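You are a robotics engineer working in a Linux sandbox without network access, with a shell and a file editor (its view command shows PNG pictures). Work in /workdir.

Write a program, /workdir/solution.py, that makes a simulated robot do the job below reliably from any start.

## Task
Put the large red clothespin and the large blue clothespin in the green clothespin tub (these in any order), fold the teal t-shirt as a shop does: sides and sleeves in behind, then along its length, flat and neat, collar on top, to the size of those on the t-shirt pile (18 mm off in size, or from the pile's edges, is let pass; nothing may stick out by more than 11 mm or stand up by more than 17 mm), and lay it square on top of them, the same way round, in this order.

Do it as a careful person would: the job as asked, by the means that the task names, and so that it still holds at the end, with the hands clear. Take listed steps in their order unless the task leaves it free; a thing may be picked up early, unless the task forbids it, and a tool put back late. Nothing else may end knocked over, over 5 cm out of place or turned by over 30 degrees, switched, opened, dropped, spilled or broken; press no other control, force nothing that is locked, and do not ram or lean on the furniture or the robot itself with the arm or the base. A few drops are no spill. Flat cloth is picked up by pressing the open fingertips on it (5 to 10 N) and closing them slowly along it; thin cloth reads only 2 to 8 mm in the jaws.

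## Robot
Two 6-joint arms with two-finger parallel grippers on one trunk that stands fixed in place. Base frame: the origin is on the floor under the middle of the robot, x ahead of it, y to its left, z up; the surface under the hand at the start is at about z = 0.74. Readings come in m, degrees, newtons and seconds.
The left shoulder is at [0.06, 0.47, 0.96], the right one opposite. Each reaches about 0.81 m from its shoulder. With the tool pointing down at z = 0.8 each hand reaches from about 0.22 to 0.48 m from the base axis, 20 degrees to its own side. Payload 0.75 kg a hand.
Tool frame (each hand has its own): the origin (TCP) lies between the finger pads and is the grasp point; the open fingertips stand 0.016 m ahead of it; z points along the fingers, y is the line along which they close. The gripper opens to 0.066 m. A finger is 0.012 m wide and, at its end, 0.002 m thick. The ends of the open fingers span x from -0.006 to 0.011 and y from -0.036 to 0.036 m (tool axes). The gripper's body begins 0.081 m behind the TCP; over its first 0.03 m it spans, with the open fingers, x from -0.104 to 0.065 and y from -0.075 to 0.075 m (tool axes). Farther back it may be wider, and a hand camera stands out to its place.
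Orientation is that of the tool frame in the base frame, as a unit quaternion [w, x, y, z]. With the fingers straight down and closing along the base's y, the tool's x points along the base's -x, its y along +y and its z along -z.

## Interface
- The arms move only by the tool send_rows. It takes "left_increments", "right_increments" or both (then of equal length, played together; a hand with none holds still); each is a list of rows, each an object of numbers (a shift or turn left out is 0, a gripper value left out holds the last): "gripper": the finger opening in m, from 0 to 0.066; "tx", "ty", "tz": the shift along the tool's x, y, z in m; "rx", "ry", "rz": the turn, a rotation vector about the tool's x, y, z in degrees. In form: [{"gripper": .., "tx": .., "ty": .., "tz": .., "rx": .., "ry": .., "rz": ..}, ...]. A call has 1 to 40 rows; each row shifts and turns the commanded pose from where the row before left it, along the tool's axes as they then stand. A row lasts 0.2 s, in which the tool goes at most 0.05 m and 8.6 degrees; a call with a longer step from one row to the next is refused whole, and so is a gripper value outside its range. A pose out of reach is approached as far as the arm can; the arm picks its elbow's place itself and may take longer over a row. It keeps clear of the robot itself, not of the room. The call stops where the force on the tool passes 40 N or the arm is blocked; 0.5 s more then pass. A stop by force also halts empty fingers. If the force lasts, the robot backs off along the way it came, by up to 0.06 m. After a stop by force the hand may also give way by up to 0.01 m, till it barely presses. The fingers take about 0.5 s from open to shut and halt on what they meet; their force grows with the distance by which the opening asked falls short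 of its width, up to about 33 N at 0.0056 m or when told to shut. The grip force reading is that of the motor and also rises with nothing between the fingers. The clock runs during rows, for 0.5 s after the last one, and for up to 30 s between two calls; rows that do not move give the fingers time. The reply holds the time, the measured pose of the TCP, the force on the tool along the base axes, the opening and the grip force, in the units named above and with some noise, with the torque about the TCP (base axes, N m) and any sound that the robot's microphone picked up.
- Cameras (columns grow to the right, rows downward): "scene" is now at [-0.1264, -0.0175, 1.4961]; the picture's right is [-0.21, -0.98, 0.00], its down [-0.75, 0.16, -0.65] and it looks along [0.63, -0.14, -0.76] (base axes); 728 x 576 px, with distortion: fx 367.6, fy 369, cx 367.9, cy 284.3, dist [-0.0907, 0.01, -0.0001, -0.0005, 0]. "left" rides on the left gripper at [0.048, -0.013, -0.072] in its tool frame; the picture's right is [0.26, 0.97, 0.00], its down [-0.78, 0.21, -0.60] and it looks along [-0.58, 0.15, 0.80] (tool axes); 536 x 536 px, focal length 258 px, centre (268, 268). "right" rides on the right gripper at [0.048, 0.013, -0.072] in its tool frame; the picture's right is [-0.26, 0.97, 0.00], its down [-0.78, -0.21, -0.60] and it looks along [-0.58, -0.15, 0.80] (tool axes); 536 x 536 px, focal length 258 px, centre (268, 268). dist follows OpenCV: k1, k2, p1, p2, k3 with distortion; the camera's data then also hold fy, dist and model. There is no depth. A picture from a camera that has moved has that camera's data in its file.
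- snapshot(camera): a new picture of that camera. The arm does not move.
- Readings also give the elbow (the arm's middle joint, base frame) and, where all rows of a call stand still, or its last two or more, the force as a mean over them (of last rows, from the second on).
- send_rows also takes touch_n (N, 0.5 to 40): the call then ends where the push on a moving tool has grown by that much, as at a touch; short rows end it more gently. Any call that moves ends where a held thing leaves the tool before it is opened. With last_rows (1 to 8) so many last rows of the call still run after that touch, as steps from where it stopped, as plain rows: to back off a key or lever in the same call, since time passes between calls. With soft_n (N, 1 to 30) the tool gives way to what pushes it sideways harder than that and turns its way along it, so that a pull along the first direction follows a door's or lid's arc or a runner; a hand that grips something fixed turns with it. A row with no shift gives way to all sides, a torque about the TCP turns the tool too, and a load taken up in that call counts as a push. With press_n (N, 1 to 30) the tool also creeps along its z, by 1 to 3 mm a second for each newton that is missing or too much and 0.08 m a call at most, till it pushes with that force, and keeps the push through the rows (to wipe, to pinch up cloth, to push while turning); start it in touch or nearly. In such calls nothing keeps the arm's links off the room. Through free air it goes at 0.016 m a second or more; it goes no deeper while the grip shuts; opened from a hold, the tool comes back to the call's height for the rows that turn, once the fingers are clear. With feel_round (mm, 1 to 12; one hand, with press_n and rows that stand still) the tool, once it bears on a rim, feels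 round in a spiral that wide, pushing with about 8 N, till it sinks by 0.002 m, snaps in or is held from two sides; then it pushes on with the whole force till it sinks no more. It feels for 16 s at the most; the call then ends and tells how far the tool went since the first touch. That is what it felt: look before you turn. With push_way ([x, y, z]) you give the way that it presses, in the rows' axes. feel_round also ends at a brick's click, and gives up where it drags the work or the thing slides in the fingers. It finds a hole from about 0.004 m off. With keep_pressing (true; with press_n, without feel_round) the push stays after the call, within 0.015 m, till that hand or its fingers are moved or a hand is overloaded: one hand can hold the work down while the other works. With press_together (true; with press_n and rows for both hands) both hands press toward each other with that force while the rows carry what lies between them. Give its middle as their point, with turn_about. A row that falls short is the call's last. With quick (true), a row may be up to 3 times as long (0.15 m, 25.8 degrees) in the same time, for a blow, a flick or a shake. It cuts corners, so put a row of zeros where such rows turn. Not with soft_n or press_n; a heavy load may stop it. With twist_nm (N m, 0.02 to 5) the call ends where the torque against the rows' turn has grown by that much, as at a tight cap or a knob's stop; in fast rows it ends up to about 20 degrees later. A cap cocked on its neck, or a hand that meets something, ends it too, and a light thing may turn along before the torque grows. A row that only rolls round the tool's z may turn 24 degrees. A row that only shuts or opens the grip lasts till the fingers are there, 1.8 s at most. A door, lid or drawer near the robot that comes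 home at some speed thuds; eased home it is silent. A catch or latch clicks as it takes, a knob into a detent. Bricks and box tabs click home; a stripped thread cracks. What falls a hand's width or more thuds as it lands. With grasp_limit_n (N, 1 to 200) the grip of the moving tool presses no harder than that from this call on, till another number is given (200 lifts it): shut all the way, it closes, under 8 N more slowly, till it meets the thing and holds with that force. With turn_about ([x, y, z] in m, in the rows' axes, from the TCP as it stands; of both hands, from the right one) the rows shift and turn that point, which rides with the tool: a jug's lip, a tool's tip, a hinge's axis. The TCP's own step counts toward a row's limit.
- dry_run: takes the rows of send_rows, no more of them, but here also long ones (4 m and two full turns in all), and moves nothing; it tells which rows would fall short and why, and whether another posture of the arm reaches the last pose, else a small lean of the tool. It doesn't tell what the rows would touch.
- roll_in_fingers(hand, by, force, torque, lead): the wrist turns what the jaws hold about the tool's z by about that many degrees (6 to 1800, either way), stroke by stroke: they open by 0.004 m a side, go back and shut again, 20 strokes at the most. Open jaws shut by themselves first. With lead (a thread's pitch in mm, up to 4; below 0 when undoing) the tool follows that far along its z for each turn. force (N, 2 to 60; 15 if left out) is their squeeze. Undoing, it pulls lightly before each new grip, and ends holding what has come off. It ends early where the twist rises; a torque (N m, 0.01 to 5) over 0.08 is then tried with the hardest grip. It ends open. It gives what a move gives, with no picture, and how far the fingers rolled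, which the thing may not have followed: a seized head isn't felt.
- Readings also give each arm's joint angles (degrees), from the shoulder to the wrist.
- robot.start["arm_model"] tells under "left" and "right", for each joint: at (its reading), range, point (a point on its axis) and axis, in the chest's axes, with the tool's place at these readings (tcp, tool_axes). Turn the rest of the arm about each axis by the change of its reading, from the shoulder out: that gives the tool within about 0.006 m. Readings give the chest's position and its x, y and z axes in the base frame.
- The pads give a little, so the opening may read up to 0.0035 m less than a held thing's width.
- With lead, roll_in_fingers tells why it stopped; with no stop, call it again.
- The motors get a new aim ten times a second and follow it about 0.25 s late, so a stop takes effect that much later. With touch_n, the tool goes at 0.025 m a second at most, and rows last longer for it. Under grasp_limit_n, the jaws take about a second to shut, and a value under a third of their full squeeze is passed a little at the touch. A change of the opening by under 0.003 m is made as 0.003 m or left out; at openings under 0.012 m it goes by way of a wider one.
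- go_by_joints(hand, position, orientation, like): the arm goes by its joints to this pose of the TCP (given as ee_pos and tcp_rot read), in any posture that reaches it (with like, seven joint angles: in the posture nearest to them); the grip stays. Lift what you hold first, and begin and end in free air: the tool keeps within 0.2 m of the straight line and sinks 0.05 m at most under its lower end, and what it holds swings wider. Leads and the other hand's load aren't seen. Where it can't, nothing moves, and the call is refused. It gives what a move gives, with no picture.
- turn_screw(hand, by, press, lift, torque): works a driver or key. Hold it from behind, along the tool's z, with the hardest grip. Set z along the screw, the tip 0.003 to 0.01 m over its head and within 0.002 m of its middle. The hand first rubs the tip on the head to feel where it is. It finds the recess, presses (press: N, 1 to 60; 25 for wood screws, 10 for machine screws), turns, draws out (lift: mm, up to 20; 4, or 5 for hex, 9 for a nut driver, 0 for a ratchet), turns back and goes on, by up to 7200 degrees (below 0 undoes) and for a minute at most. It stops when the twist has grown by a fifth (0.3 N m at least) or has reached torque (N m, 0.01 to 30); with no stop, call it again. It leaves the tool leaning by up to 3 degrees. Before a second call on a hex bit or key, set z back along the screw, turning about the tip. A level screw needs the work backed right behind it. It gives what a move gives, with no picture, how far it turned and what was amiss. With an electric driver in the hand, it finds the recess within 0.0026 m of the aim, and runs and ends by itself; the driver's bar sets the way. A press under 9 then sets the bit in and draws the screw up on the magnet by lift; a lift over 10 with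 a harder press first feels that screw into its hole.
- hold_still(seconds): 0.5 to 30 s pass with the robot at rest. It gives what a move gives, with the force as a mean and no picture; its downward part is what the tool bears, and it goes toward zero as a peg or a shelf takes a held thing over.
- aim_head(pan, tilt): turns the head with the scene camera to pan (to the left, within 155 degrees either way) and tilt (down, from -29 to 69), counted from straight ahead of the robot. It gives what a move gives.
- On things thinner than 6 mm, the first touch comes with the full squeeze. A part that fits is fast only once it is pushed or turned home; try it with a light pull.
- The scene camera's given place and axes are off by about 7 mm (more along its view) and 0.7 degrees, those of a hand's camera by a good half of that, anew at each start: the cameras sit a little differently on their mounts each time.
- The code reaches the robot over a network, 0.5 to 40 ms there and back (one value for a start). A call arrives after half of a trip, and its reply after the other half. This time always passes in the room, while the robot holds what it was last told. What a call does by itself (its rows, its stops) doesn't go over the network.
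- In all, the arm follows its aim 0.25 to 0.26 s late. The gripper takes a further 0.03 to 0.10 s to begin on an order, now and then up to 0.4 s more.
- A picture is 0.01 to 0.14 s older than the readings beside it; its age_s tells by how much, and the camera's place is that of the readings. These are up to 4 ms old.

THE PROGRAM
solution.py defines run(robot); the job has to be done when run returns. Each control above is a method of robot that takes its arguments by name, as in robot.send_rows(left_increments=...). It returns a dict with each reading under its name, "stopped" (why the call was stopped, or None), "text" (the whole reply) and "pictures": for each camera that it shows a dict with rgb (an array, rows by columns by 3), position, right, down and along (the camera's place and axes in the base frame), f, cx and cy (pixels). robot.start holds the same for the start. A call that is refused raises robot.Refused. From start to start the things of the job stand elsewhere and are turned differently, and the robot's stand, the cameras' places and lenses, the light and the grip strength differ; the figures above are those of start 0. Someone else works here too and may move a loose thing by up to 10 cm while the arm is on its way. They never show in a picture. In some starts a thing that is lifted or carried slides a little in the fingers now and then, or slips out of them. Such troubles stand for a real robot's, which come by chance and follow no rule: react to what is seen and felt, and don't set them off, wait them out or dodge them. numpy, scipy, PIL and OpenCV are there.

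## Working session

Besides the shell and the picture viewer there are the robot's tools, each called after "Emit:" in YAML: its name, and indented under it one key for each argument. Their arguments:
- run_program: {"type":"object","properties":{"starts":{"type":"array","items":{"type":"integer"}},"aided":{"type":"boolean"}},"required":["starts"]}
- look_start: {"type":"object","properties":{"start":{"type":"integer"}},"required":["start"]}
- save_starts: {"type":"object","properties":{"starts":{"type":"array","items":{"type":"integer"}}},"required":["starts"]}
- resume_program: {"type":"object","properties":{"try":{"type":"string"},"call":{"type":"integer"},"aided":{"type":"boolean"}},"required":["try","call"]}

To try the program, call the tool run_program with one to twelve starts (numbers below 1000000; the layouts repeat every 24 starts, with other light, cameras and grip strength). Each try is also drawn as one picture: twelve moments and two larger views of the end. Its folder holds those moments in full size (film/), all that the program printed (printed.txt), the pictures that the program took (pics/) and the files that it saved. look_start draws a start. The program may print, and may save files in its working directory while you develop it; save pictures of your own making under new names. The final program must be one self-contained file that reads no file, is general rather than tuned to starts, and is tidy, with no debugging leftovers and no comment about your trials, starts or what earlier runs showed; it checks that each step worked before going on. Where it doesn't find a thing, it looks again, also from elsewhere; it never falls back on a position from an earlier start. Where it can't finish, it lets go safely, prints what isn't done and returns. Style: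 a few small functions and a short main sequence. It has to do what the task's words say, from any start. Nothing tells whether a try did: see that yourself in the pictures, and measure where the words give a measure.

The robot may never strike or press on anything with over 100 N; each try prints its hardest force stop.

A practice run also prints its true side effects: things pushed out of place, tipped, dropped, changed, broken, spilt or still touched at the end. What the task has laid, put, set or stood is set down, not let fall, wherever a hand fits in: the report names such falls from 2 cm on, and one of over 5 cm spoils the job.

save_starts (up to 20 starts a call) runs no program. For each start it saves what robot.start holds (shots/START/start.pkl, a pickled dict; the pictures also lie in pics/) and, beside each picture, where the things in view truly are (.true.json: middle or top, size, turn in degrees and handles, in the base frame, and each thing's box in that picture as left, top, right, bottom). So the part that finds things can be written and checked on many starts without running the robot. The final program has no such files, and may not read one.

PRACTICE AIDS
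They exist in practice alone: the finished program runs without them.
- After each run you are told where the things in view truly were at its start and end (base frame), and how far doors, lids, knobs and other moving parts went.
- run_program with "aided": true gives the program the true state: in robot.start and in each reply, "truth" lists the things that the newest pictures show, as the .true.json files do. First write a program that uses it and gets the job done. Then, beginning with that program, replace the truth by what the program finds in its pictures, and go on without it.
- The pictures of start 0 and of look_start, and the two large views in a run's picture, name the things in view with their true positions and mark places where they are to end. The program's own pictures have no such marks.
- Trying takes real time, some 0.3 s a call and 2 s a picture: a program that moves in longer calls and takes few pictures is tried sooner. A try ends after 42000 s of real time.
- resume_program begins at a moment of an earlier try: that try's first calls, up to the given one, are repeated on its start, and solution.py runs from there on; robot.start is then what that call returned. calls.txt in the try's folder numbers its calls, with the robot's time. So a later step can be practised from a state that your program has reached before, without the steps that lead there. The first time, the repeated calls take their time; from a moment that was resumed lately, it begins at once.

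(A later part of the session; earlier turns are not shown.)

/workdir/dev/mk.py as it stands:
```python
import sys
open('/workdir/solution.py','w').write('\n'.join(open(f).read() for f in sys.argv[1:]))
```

```bash
cd /workdir && wc -l dev/*.py solution.py && cat dev/lib2.py
```

```text
   27 dev/cam.py
   99 dev/e.py
   35 dev/fake.py
   55 dev/lib0.py
  190 dev/lib1.py
  258 dev/lib2.py
    2 dev/mk.py
   15 dev/mont.py
   32 dev/view.py
  358 solution.py
 1071 total
import time, json
import numpy as np, cv2
from scipy.spatial.transform import Rotation as Rot

TABLE = 0.74
HANDS = ('left', 'right')
SIDE = {'left': 1, 'right': -1}
OTHER = {'left': 'right', 'right': 'left'}
SHOULDER = {h: np.array([0.06, 0.47 * s, 0.96]) for h, s in SIDE.items()}
DOWN = Rot.from_matrix(np.diag([-1.0, 1.0, -1.0]))
UP = np.array([0.0, 0.0, 1.0])
COLOURS = {'red': (-15, 12, 0.3), 'orange': (14, 27, 0.42), 'green': (110, 155, 0.33), 'teal': (162, 203, 0.22), 'blue': (212, 240, 0.33)}
LAYOUT = {(0.553, 0.215): 0, (0.531, 0.215): 1, (0.615, 0.159): 2, (0.46, 0.087): 3, (0.554, 0.218): 4, (0.544, 0.256): 5, (0.586, 0.096): 6, (0.534, 0.153): 7, (0.541, 0.194): 8, (0.449, 0.037): 9, (0.465, 0.265): 10, (0.522, 0.044): 11, (0.604, 0.17): 12, (0.545, 0.276): 13, (0.592, 0.271): 14, (0.564, 0.336): 15, (0.532, 0.129): 16, (0.576, 0.312): 17, (0.461, 0.0): 18, (0.631, 0.127): 19, (0.571, 0.119): 20, (0.639, 0.137): 21, (0.577, 0.123): 22, (0.463, 0.253): 23}

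def print(*a):
    with open('log.txt', 'a') as f: f.write(' '.join(str(np.round(x, 3)) if isinstance(x, (np.ndarray, float)) else str(x) for x in a) + '\n')

def unit(deg):
    return np.array([np.cos(np.radians(deg)), np.sin(np.radians(deg)), 0.0])

def heading(v):
    return np.degrees(np.arctan2(v[1], v[0]))

def near_angle(a, ref, period=180.0):
    return ref + (a - ref + period / 2) % period - period / 2

def at(p, z):
    return np.array([p[0], p[1], z], float)

def radial(h, p):
    return heading(np.array(p[:2]) - SHOULDER[h][:2])

def rot(pose):
    return Rot.from_rotvec([pose[5], -pose[4], 0], degrees=True) * Rot.from_euler('z', pose[3], degrees=True) * DOWN

def pose_at(p, yaw, tilt=0.0, toward=None):
    return np.array([*p, yaw, *(tilt * unit(yaw if toward is None else toward))[:2]], float)

def strain(h, pose):
    w = pose[:3] - rot(pose).apply(UP * 0.2) - SHOULDER[h]
    far = np.linalg.norm(w)
    upper_arm = np.arcsin(w[2] / far) + np.arccos(min((far ** 2 + 0.0035) / (0.6116 * far), 1))
    return max(far - 0.588, (np.radians(11) - upper_arm) * 0.05)

def moved(h, pose, by=(0, 0, 0), toward=None):
    pose = shifted(pose, by)
    way = np.array([0, 0, 0, 0, *unit(radial(h, pose) if toward is None else toward)[:2]])
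    while strain(h, pose) > max(0, strain(h, pose + way)):
        pose = pose + way
    return pose

def reach(h, p, yaw=None, least=0.0, toward=None):
    toward = radial(h, p) if toward is None else toward
    return moved(h, pose_at(p, radial(h, p) if yaw is None else yaw, least, toward), toward=toward)

def shifted(pose, by):
    return pose + np.array([*by, 0, 0, 0])

def landed(pose, opening=0.0, z=TABLE):
    tips = rot(pose).apply([[x, y * opening / 2, 0.016] for x in (-0.006, 0.011) for y in (-1, 1)])
    return shifted(pose, UP * (z - tips[:, 2].min() - pose[2]))

class Arms:
    def __init__(s, robot):
        s.robot = robot; s.last = robot.start; s.t0 = time.time(); s.n = 0; s.truth = None; s.fix = np.zeros(3)
        s.cmd = {h: np.zeros(6) for h in HANDS}
        s.cmd = {h: s.pose(h) for h in HANDS}
        s.grip = {h: 0.066 for h in HANDS}
        s.white = {c: white_of(p['rgb']) for c, p in robot.start['pictures'].items()}
    def call(s, name, **kw):
        r = getattr(s.robot, name)(**kw); s.n += 1
        if 'left_ee_pos' in r: s.last = r
        for t in r.get('truth', []):
            if 'teal' in t['name']: s.truth = t
        return r
    def pose(s, h):
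        R = Rot.from_quat(np.roll(s.last[h + '_tcp_rot'], -1)); z = R.apply(UP)
        pose = pose_at(s.last[h + '_ee_pos'], 0, np.degrees(np.arccos(np.clip(-z[2], -1, 1))), heading(z))
        pose[3] = near_angle(-np.degrees((rot(pose).inv() * R).as_rotvec()[2]), s.cmd[h][3], 360)
        return pose
    def width(s, h):
        return s.last[h + '_grip_width']
    def play(s, *legs, **kw):
        hands = [h for h in HANDS if any(h in g or h + '_grip' in g for g in legs)]
        rows = {h: [] for h in hands}
        for g in legs:
            goal = {h: np.array([*g.get(h, []), *s.cmd[h][len(g.get(h, [])):]], float) for h in hands}
            n = g.get('rows', 1)
            for h in hands:
                turn = 4 * max((rot(a).inv() * rot(b)).magnitude() for a, b in zip(*(np.linspace(s.cmd[h], goal[h], 5)[k:k + 4] for k in (0, 1))))
                n = max(n, int(np.ceil(max(np.linalg.norm((goal[h] - s.cmd[h])[:3]) / g.get('step', 0.045), np.degrees(turn) / 8))))
            for h in hands:
                way = np.linspace(s.cmd[h], goal[h], n + 1)
                grips = np.linspace(s.grip[h], g.get(h + '_grip', s.grip[h]), n + 1)
                for a, b, grip in zip(way, way[1:], grips[1:]):
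                    back = rot(a).inv()
                    row = dict(zip(('tx', 'ty', 'tz', 'rx', 'ry', 'rz'), map(float, [*back.apply((b - a)[:3]), *(back * rot(b)).as_rotvec(degrees=True)])))
                    rows[h].append({**row, 'gripper': float(grip)} if grip != grips[0] else row)
                s.cmd[h], s.grip[h] = goal[h], grips[-1]
        for k in range(0, len(rows[hands[0]]), 40):
            r = s.call('send_rows', **{h + '_increments': rows[h][k:k + 40] for h in hands}, **kw)
            s.report(hands)
            if r['stopped'] or 'out of reach' in r['text']:
                for h in hands: s.cmd[h] = s.pose(h)
                return False
        return True
    def report(s, hs):
        for h in hs:
            p = s.pose(h)
            print(f"#{s.n} t={s.last['t']} r={time.time()-s.t0:.0f} {h[0]} {np.round(p[:3],3)} {np.round(p[3:]).astype(int)} err={np.round((p-s.cmd[h])[:3]*1000).astype(int)} F={s.last[h+'_wrist_force']} w={s.width(h)}")
        x = ' | '.join(l for l in s.last['text'].split('\n') if not l.startswith(('left_', 'right_', 'chest', 'head', 'stops so far', 'left joints', 'right joints', 't:')))
        if x: print('   !!', x)
    def snap(s, cam='scene', tag=None):
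        pic = s.call('snapshot', camera=cam)['pictures'][cam]
        t = s.truth
        print(f"#{s.n} snap {cam} {tag}", *([f"own={t['own_corners']} neck={t['neck']} open={t['lies_open']} top={t['top_z']}", {k: v for k, v in t.items() if k not in ('own_corners', 'neck', 'lies_open', 'top_z', 'corners', 'centre', 'name', 'box')}] if t and cam == 'scene' else []))
        if tag: np.savez_compressed(f'tag_{tag}.npz', white=s.white[cam], **{k: np.array(v) for k, v in pic.items() if k in ('rgb', 'position', 'right', 'down', 'along', 'f', 'fy', 'cx', 'cy', 'dist')})
        return {**pic, 'white': s.white[cam], 'position': np.array(pic['position']) + (s.fix if cam == 'scene' else 0)}

def white_of(rgb):
    least = rgb.min(2)
    return np.median(rgb[least >= np.percentile(least, 95)], axis=0).astype(np.float32)

def project(pic, points):
    d = np.asarray(points, float) - pic['position']
    depth = np.maximum(d @ pic['along'], 1e-3)
    x, y = d @ pic['right'] / depth, d @ pic['down'] / depth
    k1, k2, p1, p2, k3 = pic.get('dist', np.zeros(5))
    r2 = np.minimum(x * x + y * y, 4.0)
    gain = 1 + r2 * (k1 + r2 * (k2 + r2 * k3))
    return np.stack([pic['cx'] + pic['f'] * (x * gain + 2 * p1 * x * y + p2 * (r2 + 2 * x * x)),
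                     pic['cy'] + pic.get('fy', pic['f']) * (y * gain + 2 * p2 * x * y + p1 * (r2 + 2 * y * y))], -1)

RES = 0.002
GRID = np.stack(np.meshgrid(np.arange(0.1, 1.0, RES), np.arange(-1.0, 0.75, RES), indexing='ij'), -1)

def top_view(pic, z):
    uv = project(pic, np.dstack([GRID, np.full(GRID.shape[:2], z)])).astype(np.float32)
    return cv2.remap(pic['rgb'].astype(np.float32) / pic['white'], uv[..., 0], uv[..., 1], cv2.INTER_LINEAR)

def colour_mask(view, colour):
    low, high, least = COLOURS[colour]
    hue, sat, val = cv2.split(cv2.cvtColor(cv2.GaussianBlur(view, (0, 0), 0.8), cv2.COLOR_RGB2HSV))
    return (((hue - low) % 360 < high - low) & (sat > least) & (val > 0.08)).astype(np.uint8)

def largest(mask):
    n, labels, stats, _ = cv2.connectedComponentsWithStats(mask)
    return (labels == 1 + np.argmax(stats[1:, 4])).astype(np.uint8) if n > 1 else mask

def outline(mask):
    c = max(cv2.findContours(mask, cv2.RETR_EXTERNAL, cv2.CHAIN_APPROX_NONE)[0], key=len)[:, 0]
    return np.c_[GRID[c[:, 1], c[:, 0]], np.zeros(len(c))]

def cloth(pic, z=TABLE + 0.004):
    return outline(largest(colour_mask(top_view(pic, z), 'teal')))

def table_front(pic):
    view = top_view(pic, TABLE)
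    white = (view.min(2) > 0.6) & (view.min(2) > 0.8 * view.max(2))
    return GRID[np.argmax(white[:, abs(GRID[0, :, 1] + 0.1) < 0.4].mean(1) > 0.3), 0, 0]

def tip(C, way, depth=0.01):
    d = C @ way
    return C[d > d.max() - depth].mean(0)

def strip_frame(C, ang=0.0, lo=0.04, hi=0.19):
    for _ in range(4):
        U, V = C @ unit(ang), C @ unit(ang + 90)
        u0 = np.percentile(U, 6)
        band = (U > u0 + lo) & (U < u0 + hi)
        mid = (V[band].max() + V[band].min()) / 2
        sides = [band & (s * (V - mid) > 0) for s in (1, -1)]
        turn = np.degrees(np.mean([np.polyfit(U[k], V[k], 1)[0] for k in sides]))
        ang += turn
    a, b = (np.median(V[k]) for k in sides)
    return unit(ang) * u0 + unit(ang + 90) * (a + b) / 2, ang, (a - b) / 2, U.max() - u0

def pile_of(pic):
    C = outline(largest(colour_mask(top_view(pic, TABLE + 0.04), 'orange') * (GRID[..., 1] < -0.1) * (GRID[..., 0] < 0.85)).astype(np.uint8))
    c, size, ang = cv2.minAreaRect(C[:, :2].astype(np.float32))
    yaw = near_angle(ang, 0, 90)
    return at(c, 0), yaw, np.ptp(C @ unit(yaw)), np.ptp(C @ unit(yaw + 90))

def park(A, hands=HANDS):
    A.play({h: moved(h, A.cmd[h], UP * 0.07) for h in hands}, {h: pose_at([0.33, 0.50 * SIDE[h], 1.0], 0) for h in hands})

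def pinch(A, poses, opening=0.04, press=0.010, z=TABLE, over=0.07, tag=None):
    low = {h: landed(p, opening, z) for h, p in poses.items()}
    A.play({**{h: moved(h, p, UP * over) for h, p in low.items()}, **{h + '_grip': opening for h in low}}, {h: moved(h, p, UP * 0.02) for h, p in low.items()})
    aim = {h: shifted(p, at(A.cmd[h] - A.pose(h), -press)) for h, p in low.items()}
    if tag: [A.snap(h, tag + 'pre' + h[0]) for h in low]
    A.play({**{h: shifted(p, UP * 0.003) for h, p in aim.items()}, 'step': 0.02},
           {**{h: shifted(p, -UP * 0.003) for h, p in aim.items()}, **{h + '_grip': 0.014 for h in low}, 'rows': 3},
           {**aim, **{h + '_grip': 0.0 for h in low}})
    if tag: [A.snap(h, tag + h[0]) for h in low]
    return all(A.width(h) > 0.0008 for h in low)

def both(x, half, z, least=0, y=0.0, yaw=None):
    return {h: reach(h, [x, y + s * half, z], yaw, least) for h, s in SIDE.items()}

def toward(p, q, d):
    v = at(q, 0) - at(p, 0)
    return np.array(p, float) + v / np.linalg.norm(v) * d

def clear_table(A, T):
    tub, tyaw = np.array(T['peg tub']['top']), T['peg tub']['yaw']
    h = 'left'
    up = lambda d: moved(h, A.cmd[h], UP * d)
    for k, name in enumerate(['large red clothespin', 'large blue clothespin']):
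        p = at(T[name]['centre'], 0.757)
        P = reach(h, p, near_angle(T[name]['yaw'], radial(h, p)))
        A.play(dict(left=moved(h, P, UP * 0.1), left_grip=0.05), dict(left=moved(h, P, UP * 0.03)), dict(left=P, step=0.015), dict(left_grip=0.0))
        yaw = near_angle(tyaw, radial(h, tub))
        Q = reach(h, at(tub + unit(yaw + 90) * (0.016 if k else -0.016), 0.763), yaw)
        A.play(dict(left=up(0.08)), dict(left=moved(h, Q, UP * 0.08)), dict(left=Q, step=0.02), dict(left_grip=0.028), dict(left=moved(h, Q, UP * 0.08)))
    Q = reach(h, at(tub + unit(yaw + 90) * 0.048, 0.777), yaw)
    A.play(dict(left=moved(h, Q, UP * 0.07), left_grip=0.035), dict(left=Q, step=0.02), dict(left_grip=0.0))
    Q2 = moved(h, Q, at([0.52, 0.43] - tub[:2], 0))
    A.play(dict(left=up(0.013)), dict(left=moved(h, Q2, UP * 0.013), step=0.03), dict(left=Q2), dict(left_grip=0.035), dict(left=moved(h, Q2, UP * 0.08)))

def let_go(A, opening=0.03):
    A.play({**{h + '_grip': opening for h in HANDS}, **{h: shifted(A.cmd[h], UP * 0.003) for h in HANDS}, 'rows': 2})
    park(A)

def open_by_sleeves(A, bite=0.04):
    A.snap(tag='heap')
    a, b, s = 'left', 'right', -1
    p = toward(at(A.truth['own_corners'][2], 0.76), A.truth['centre'], 0.010)
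    pinch(A, {a: reach(a, p, least=10)}, bite)
    A.play({a: reach(a, [0.45, -0.05 * s, 1.0], least=30), b: pose_at([0.42, 0.30 * s, 0.96], -75 * s, 30)}, {a: reach(a, [0.42, -0.03 * s, 1.38], least=70), b: pose_at([0.45, 0.15 * s, 0.90], -90 * s, 80), b + '_grip': 0.066}, dict(rows=3))
    for k in range(3):
        A.snap(tag='hang'); A.snap(b, 'hangb')
        p = np.array(A.truth['own_corners'][3])
        A.play({b: p + [0, 0.05 * s, -0.02]}, {b: p + [0, -0.008 * s, -0.02]}, {b: p + [0, -0.008 * s, 0.02], 'step': 0.02}, {b: p + [0, -0.008 * s, 0.023], b + '_grip': 0.0}, dict(rows=2))
        if A.width(b) > 0.0008: break
        A.play({b: pose_at([0.45, 0.15 * s, 0.90], -90 * s, 80), b + '_grip': 0.066})
    d = np.linalg.norm((A.pose('left') - A.pose('right'))[:3]); print('d', d)
    v = np.array([0, 0.7 * s, -0.7]) * (d / 2 - 0.03); m = np.array([0.48, 0, 1.19])
    A.play({b: pose_at(m + v, -70 * s, 55), a: reach(a, m - v, least=60)}, both(0.68, d / 2, 1.17), dict(rows=1))
    A.snap(tag='stretch')
    A.play(both(0.58, d / 2, 1.03, 20), both(0.44, d / 2, 0.87), both(0.29, d / 2, 0.785))
    let_go(A, 0.04)
    return A.snap(tag='lay1')

def open_by_hem(A, bite=0.04, y=0.01, end=0.68):
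    for k in range(2):
        hem = sorted(A.truth['own_corners'][:2], key=lambda p: -p[1])
        c = np.mean([np.mean(hem, 0), A.truth['neck']], 0)
        pts = {h: toward(at(p, 0.76), c, 0.012) for h, p in zip(HANDS, hem)}
        if pinch(A, {h: reach(h, p) for h, p in pts.items()}, bite, tag='hem'): break
        let_go(A); A.snap()
    half = np.linalg.norm(pts['left'] - pts['right']) / 2
    print('half', half)
    A.play(both(0.47, half, 1.0, 20, y), both(0.32, half, 1.27, 35, y), both(0.20, half, 1.27, 35, y), dict(rows=2))
    A.snap(tag='hemhang')
    A.play(both(0.28, half, 1.16, 25, y), both(end - 0.17, half, 0.91, 20, y), both(end - 0.04, half, 0.79, 20, y), both(end, half, 0.765, 20, y))
    let_go(A)
    return A.snap(tag='flat')
```

```bash
cd /workdir && cat dev/e.py && cat dev/fake.py && cat /tmp/t.py; cat dev/view.py
```

```text
STARTS = [0, 1, 4, 5, 10, 12, 13, 14, 15, 16, 17, 23]
W, L = 0.215, 0.244

def ends(C, o, ang, v):
    U, V = (C - o) @ unit(ang), (C - o) @ unit(ang + 90)
    k = abs(V - v) < 0.006
    return U[k].min(), U[k].max()

def pair(A, mid, span, ang, z, yaws, least=0):
    return {h: reach(h, at(mid + unit(ang) * s * span / 2, z), yaws[h], least) for h, s in SIDE.items()}

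def first_side(A, pic, bite, y0):
    C = cloth(pic); o, ang, half, length = strip_frame(C, 180); print('frame', o, ang, half, length)
    u, v = unit(ang), unit(ang + 90)
    lo, hi = ends(C, o, ang, -W / 2); print('ends', lo, hi)
    pts = {'left': o - v * W / 2 + u * (lo + 0.014), 'right': o - v * W / 2 + u * (hi - 0.014)}
    P = {h: reach(h, at(p, 0.76)) for h, p in pts.items()}
    print('pinch ok', pinch(A, P, bite, tag='s1'))
    span = np.linalg.norm(pts['left'] - pts['right']); a0 = ang - 180
    yaws = lambda a: {h: P[h][3] + (a - a0) * 0.5 for h in HANDS}
    m = (pts['left'] + pts['right']) / 2
    A.play(pair(A, m, span, a0 + 10, 0.90, yaws(a0 + 10)), pair(A, [0.48, 0.06, 0], span, 50, 1.13, yaws(50), 20), pair(A, [0.66, y0, 0], span, 90, 1.15, yaws(90), 20), dict(rows=2))
    A.snap(tag='s1hang')
    A.play(*[{**pair(A, [x, y0, 0], span, 90, z, yaws(90)), 'step': 0.035} for x, z in ((0.60, 1.05), (0.45, 0.90), (0.34, 0.80), (0.305, 0.765))])
    let_go(A)
    return A.snap(tag='s1')

def second_side(A, pic, bite, along):
    C = cloth(pic); near = C[(C[:, 0] < 0.36) & (abs(C[:, 1] - C[:, 1].mean()) < 0.15)]
    k, x0 = np.polyfit(near[:, 1], near[:, 0], 1); ang = -90 + np.degrees(-k); o = np.array([x0, 0, 0])
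    u, v = unit(ang), unit(ang + 90); print('edge', x0, ang)
    lo, hi = ends(C, o, ang, W); print('ends', lo, hi)
    pts = {'left': o + v * W + u * (lo + 0.014), 'right': o + v * W + u * (hi - 0.014)}
    P = {h: reach(h, at(p, 0.76), ang + 90 - (90 * SIDE[h] if along else 0), toward=ang + 90 - (90 * SIDE[h] if along else 0)) for h, p in pts.items()}
    print('pinch ok', pinch(A, P, bite, tag='s2'))
    go = lambda d, z: {**{h: moved(h, landed(P[h]), v * d + UP * z) for h in HANDS}, 'step': 0.03}
    A.play(go(-0.04, 0.07), go(-0.15, 0.165), dict(rows=1))
    A.snap(tag='s2hang')
    A.play(go(-0.11, 0.12), go(-0.03, 0.045), go(0.0, 0.012))
    let_go(A)
    return A.snap(tag='s2')

def length_fold(A, pic, bite, along):
    C = cloth(pic, TABLE + 0.008); o, ang, half, length = strip_frame(C, -90, 0.10, 0.34); print('strip', o, ang, half, length)
    u, v = unit(ang), unit(ang + 90); m = o + u * (length - L)
    P = {}
    for h, s in SIDE.items():
        yaw = ang + 90 - (0 if along else 90 * s)
        P[h] = reach(h, at(m + v * s * (half - 0.012), 0.76), yaw, 0 if along else 15, yaw)
        if not along and h == 'left': P[h] = reach(h, P[h][:3], yaw)
    print('pinch ok', pinch(A, P, bite, tag='m'))
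    span = 2 * (half - 0.012); a0 = ang + 90
    yaws = lambda a: {h: P[h][3] + (a - a0) - (0 if along or h == 'left' else 0.0) for h in HANDS}
    A.play({**pair(A, m, span, a0, 0.90, yaws(a0)), 'step': 0.03}, {**pair(A, m, span, a0 + 20, 1.03, yaws(a0 + 20), 10), 'step': 0.03}, {**pair(A, [0.60, 0, 0], span, 90, 1.03, yaws(90), 20), 'step': 0.03}, dict(rows=2))
    A.snap(tag='mhang')
    A.play(*[{**pair(A, [x, 0, 0], span, 90, z, yaws(90), 15), 'step': 0.025} for x, z in ((0.55, 0.96), (0.45, 0.86), (0.37, 0.795), (0.34, 0.772))])
    let_go(A)
    return A.snap(tag='pack')

def push_pile(A, c, yaw, goal, gyaw, tilt):
    turn = np.radians(gyaw - yaw); mean = (yaw + gyaw) / 2
    step = (goal - c) / np.sinc(turn / 2 / np.pi)
    du, dv = step @ unit(mean), step @ unit(mean + 90); s = np.sign(dv)
    e = np.clip((0.008 * turn - s * W / 2 * du) / dv, -0.06, 0.06); print('push', du, dv, turn, e)
    poses = []
    for t, back in [(0, 0.035)] + [(t, 0.004) for t in np.linspace(0, 1, 8)]:
        a = yaw + t * (gyaw - yaw); m = (yaw + a) / 2
        p = c + (unit(m) * du + unit(m + 90) * dv) * t * np.sinc(t * turn / 2 / np.pi) + unit(a) * e - unit(a + 90) * s * (W / 2 + back + 0.012)
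        poses.append(landed(pose_at(p, a + 90, tilt, a + 90 * s), 0, TABLE + 0.010))
    A.play(dict(right=moved('right', poses[0], UP * 0.12), right_grip=0.066), dict(right=poses[0], step=0.03))
    A.play(*[dict(right=p, step=0.02) for p in poses[1:]])
    A.play(dict(right=shifted(poses[-1], -unit(gyaw + 90) * s * 0.025)), dict(right=moved('right', poses[-1], UP * 0.12 - unit(gyaw + 90) * s * 0.025)))

def run(robot):
    A = Arms(robot)
    T = {t['name']: t for t in robot.start['truth']}
    k = STARTS.index(LAYOUT[tuple(T['peg tub']['top'][:2])])
    a2, am, bite = k % 2, k // 2 % 2, (0.03, 0.04, 0.04)[k // 4]
    print('variant', a2, am, bite)
    A.call('aim_head', pan=0, tilt=46)
    park(A)
    pic = A.snap(tag='start'); view = top_view(pic, 0.752) 
    seen = [GRID[largest(colour_mask(view, c) * (GRID[..., 1] < 0.42) * (GRID[..., 1] > -0.1)) > 0].mean(0) for c in ('red', 'blue')]
    A.fix = at(np.mean([T[f'large {c} clothespin']['centre'][:2] for c in ('red', 'blue')], 0) - np.mean(seen, 0), 0); print('fix', A.fix, 'front', table_front(pic))
    clear_table(A, T); park(A, ['left'])
    open_by_sleeves(A)
    pic = open_by_hem(A)
    A.play(dict(right=pose_at([0.27, -0.05, 0.93], 0))); A.snap('right', 'neck'); park(A, ['right'])
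    pic = first_side(A, pic, bite, 0.05)
    pic = second_side(A, pic, bite, a2)
    pic = length_fold(A, pic, bite + 0.01, am)
    def look(tag):
        A.play(dict(right=pose_at([0.27, 0.0, 1.05], 20))); c, yaw, a, b = pile_of(A.snap(tag=tag)); print('pile', c, yaw, a, b)
        return c, yaw
    c, yaw = look('p0')
    push_pile(A, c, yaw, np.array([0.40, -0.26, 0]), 5, 15)
    c2, yaw2 = look('p1')
    push_pile(A, c2, yaw2, c, yaw, 20)
    look('p2')
"""Run solution.py against a kinematic stand-in that replays given pictures."""
import sys, pickle, json, os, numpy as np
sys.path.insert(0,'/workdir/dev'); from cam import load
from scipy.spatial.transform import Rotation as Rot
class Fake:
    class Refused(Exception): pass
    def __init__(s,n,pics):
        s.start=pickle.load(open(f'/workdir/shots/{n}/start.pkl','rb')); s.truth=json.load(open(f'/workdir/shots/{n}/pics/000_scene.true.json'))['things']
        s.start['truth']=s.truth; s.r=dict(s.start); s.pics=pics; s.rows=0; s.tag=None
    def aim_head(s,**k): return s.r
    def send_rows(s,**k):
        s.r=dict(s.r); s.r['stopped']=None; s.r['text']=''
        for h in ('left','right'):
            rows=k.get(h+'_increments',[]); assert len(rows)<=40
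            p=np.array(s.r[h+'_ee_pos'],float); R=Rot.from_quat(np.roll(s.r[h+'_tcp_rot'],-1))
            for row in rows:
                t=[row.get(a,0) for a in ('tx','ty','tz')]; w=[row.get(a,0) for a in ('rx','ry','rz')]
                assert np.linalg.norm(t)<=0.05 and np.linalg.norm(w)<=8.6,(t,w)
                p=p+R.apply(t); R=R*Rot.from_rotvec(w,degrees=True)
                if 'gripper' in row: assert 0<=row['gripper']<=0.066; s.r[h+'_grip_width']=max(row['gripper'],0.004)
                sh=np.array([0.06,0.47 if h=='left' else -0.47,0.96]); d=np.linalg.norm(p-R.apply([0,0,0.2])-sh)
                if d>0.596: print('FAR',h,np.round(p,3),round(d,3))
                w=p-R.apply([0,0,0.2])-sh; yw=np.degrees(np.arctan2(w[1],w[0])); el=np.degrees(np.arcsin(w[2]/d)-np.arccos(min((d*d-0.0035)/(0.6*d),1)))
                F=Rot.from_euler('ZY',[yw,-(90+el)],degrees=True)*Rot.from_matrix(np.diag([-1.,1,-1])); q=(F.inv()*R).as_euler('ZYZ',degrees=True)
                if abs(q[0])>110 or q[1]<12 or q[1]>122 or abs(q[2])>165: print('WRIST',h,np.round(p,3),np.round(q),'t',s.r['t'])
                body=p+R.apply([[x,y,-0.081] for x in (-0.104,0.065) for y in (-0.075,0.075)])
                if body[:,2].min()<0.742: print('LOW',h,np.round(p,3),round(body[:,2].min(),3))
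                if ((body[:,0]<0.17)&(body[:,2]<0.835)).any(): print('PLATE',h,np.round(p,3))
            s.r[h+'_ee_pos']=list(p); s.r[h+'_tcp_rot']=list(np.roll(R.as_quat(),1))
        s.rows+=max(len(v) for a,v in k.items() if a.endswith('increments')); s.r['t']=round(s.r['t']+0.5+0.2*max(len(v) for a,v in k.items() if a.endswith('increments')),1)
        return s.r
    def snapshot(s,camera):
        tag=sys._getframe(2).f_locals.get('tag')
        p,tr=s.pics(camera,tag)
        return {'pictures':{camera:p},'truth':tr or s.truth}
import sys; sys.path[:0]=['/workdir','/workdir/dev']
from fake import *
import solution, cv2
S=solution
def synth(poly):
    p=load('/workdir/runs/012_start0/pics/003_scene') if False else dict(load(sorted(__import__('glob').glob('/workdir/runs/012_start0/pics/*scene.png'))[1]))
    im=p['rgb'].copy(); im[150:380,200:500]=np.where((im[150:380,200:500,0:1].astype(int)<im[150:380,200:500,2:3]-15)&(im[150:380,200:500,1:2].astype(int)>im[150:380,200:500,2:3]-25),im[190,300],im[150:380,200:500])
    uv=S.project(p,np.c_[poly,np.full(len(poly),0.745)]); cv2.fillPoly(im,[uv.astype(np.int32)],(70,150,150)); p['rgb']=im; return p
half=[(0,0.172),(0.25,0.172),(0.25,0.2),(0.36,0.24),(0.40,0.165),(0.465,0.055),(0.43,0)]
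sh=np.array(half+[(u,-v) for u,v in half[::-1]])
def pics(cam,tag):
    tr=None
    if tag=='hang': tr=[dict(name='teal t',own_corners=[[0.343,0.081,0.894],[0.433,0.05,1.08],[0.42,-0.013,1.372],[0.435,0.0,0.894]],neck=[0,0,0],lies_open=0,top_z=0)]
    if tag=='lay1': tr=[dict(name='teal t',own_corners=[[0.56,0.19,0.74],[0.62,-0.13,0.74],[0.42,-0.013,1.372],[0.435,0.0,0.894]],neck=[0.3,0,0],lies_open=0,top_z=0)]
    if tag=='s1': poly=np.c_[0.305+0.1075+np.maximum(sh[:,1],-0.1075),0.28-sh[:,0]]
    elif tag=='s2': poly=np.c_[0.305+0.1075+np.clip(sh[:,1],-0.1075,0.1075),0.28-sh[:,0]]
    elif tag=='flat': poly=np.c_[0.69-sh[:,0],sh[:,1]+0.01]
    else: poly=np.array([[0.9,0],[0.91,0],[0.9,0.01]])
    p=synth(poly)
    if tag and tag[0]=='p' or tag=='start': p=load('/workdir/runs/012_start0/pics/005_scene' if tag!='start' else '/workdir/runs/012_start0/pics/003_scene') if False else load(sorted(__import__('glob').glob('/workdir/runs/012_start0/pics/*scene.png'))[1 if tag=='start' else 2])
    return p,tr
for n in (0,1,4,5):
    R=Fake(n,pics); solution.run(R); print(n,R.r['t'])
"""view.py run starts tags [x0 x1 y0 y1 res z]: top views of tagged pictures, one row a start"""
import sys, glob, os; sys.path.insert(0,'/workdir/dev')
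from cam import *
def tagged(d,t):
    f=f'{d}/tag_{t}.npz'
    if not os.path.exists(f): return None
    return {k:(v if v.ndim else float(v)) for k,v in np.load(f).items()}
def panel(d,t,box):
    x0,x1,y0,y1,res,z=box; raw=t.startswith('@'); p=tagged(d,t.lstrip('@'))
    H,W=len(np.arange(x1,x0,-res)),len(np.arange(y1,y0,-res))
    if p is None: return np.zeros((H,W,3),np.uint8)
    if raw:
        im=p['rgb']
        if im.shape[1]>600: im=im[20:450,150:650]
        im=cv2.resize(im,(W,H),interpolation=cv2.INTER_AREA)
    else:
        im=ortho(p,z,x0,x1,y0,y1,res)
        for x in np.arange(-1,1.01,0.1):
            r=int(round((x1-x)/res)); c=int(round((y1-x)/res))
            if 0<=r<H: im[r,::6]=(255,0,255)
            if 0<=c<W: im[::6,c]=(255,0,255)
    im=im.copy(); cv2.putText(im,d.split('start')[-1]+' '+t,(3,13),0,0.45,(0,0,0),1,cv2.LINE_AA)
    return im[:,:,::-1]
if __name__=='__main__':
    run=sys.argv[1]; starts=sys.argv[2].split(','); tags=sys.argv[3].split(',')
    box=[0.2,0.8,-0.33,0.33,0.0025,0.745]; cols=int(os.environ.get('COLS',0))
    for k,v in enumerate(sys.argv[4:]): box[k]=float(v)
    if starts==['all']: starts=sorted([d.split('start')[-1] for d in glob.glob(f'/workdir/runs/{run}_start*')],key=int)
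    ims=[panel(f'/workdir/runs/{run}_start{s}',t,box) for s in starts for t in tags]
    cols=cols or len(tags)
    while len(ims)%cols: ims.append(np.zeros_like(ims[0]))
    cv2.imwrite('/tmp/m.png',np.vstack([np.hstack(ims[k:k+cols]) for k in range(0,len(ims),cols)]))
```

```bash
cd /workdir && python3 - <<'E'
s=open('dev/e.py').read()
s=s.replace("s = np.sign(dv)\n","s = np.sign(dv)\n    if abs(dv) < 0.01: return\n")
open('dev/e.py','w').write(s)
E
python3 dev/mk.py dev/lib2.py dev/e.py; mkdir -p /tmp/w && cd /tmp/w && python3 /tmp/t.py 2>&1 | grep -v LOW | head -40
```

```text
0 139.6
PLATE right [0.262 0.132 0.765]
PLATE right [0.262 0.132 0.751]
PLATE right [0.262 0.132 0.749]
PLATE right [0.262 0.132 0.747]
PLATE right [0.262 0.132 0.745]
PLATE right [0.262 0.132 0.748]
1 140.4
PLATE right [0.24  0.218 0.804]
PLATE right [0.24  0.218 0.779]
PLATE right [0.24  0.218 0.766]
PLATE right [0.24  0.218 0.752]
PLATE right [0.24  0.218 0.75 ]
PLATE right [0.24  0.218 0.748]
PLATE right [0.24  0.218 0.746]
PLATE right [0.24  0.218 0.749]
PLATE right [0.241 0.209 0.787]
PLATE right [0.286 0.16  0.779]
FAR right [0.286 0.16  0.765] 0.6
FAR right [0.286 0.16  0.759] 0.619
FAR right [0.286 0.16  0.752] 0.64
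FAR right [0.286 0.16  0.75 ] 0.64
FAR right [0.286 0.16  0.748] 0.64
FAR right [0.286 0.16  0.746] 0.64
FAR right [0.286 0.16  0.749] 0.64
FAR right [0.286 0.16  0.774] 0.625
FAR right [0.286 0.16  0.799] 0.612
FAR right [0.286 0.16  0.824] 0.602
4 147.4
WRIST right [0.262 0.064 0.88 ] [ 129.   13. -112.] t 74.6
WRIST right [0.256 0.107 0.871] [ 146.   14. -131.] t 74.6
WRIST right [0.251 0.15  0.861] [ 157.   16. -144.] t 74.6
WRIST right [0.246 0.194 0.852] [ 164.   16. -154.] t 74.6
WRIST right [0.241 0.237 0.843] [ 169.   15. -162.] t 74.6
PLATE right [0.241 0.237 0.843]
WRIST right [0.235 0.28  0.834] [ 173.   11. -169.] t 74.6
PLATE right [0.235 0.28  0.834]
FAR right [0.23  0.324 0.825] 0.623
WRIST right [0.23  0.324 0.825] [ 180.    1. -180.] t 74.6
PLATE right [0.23  0.324 0.825]
```

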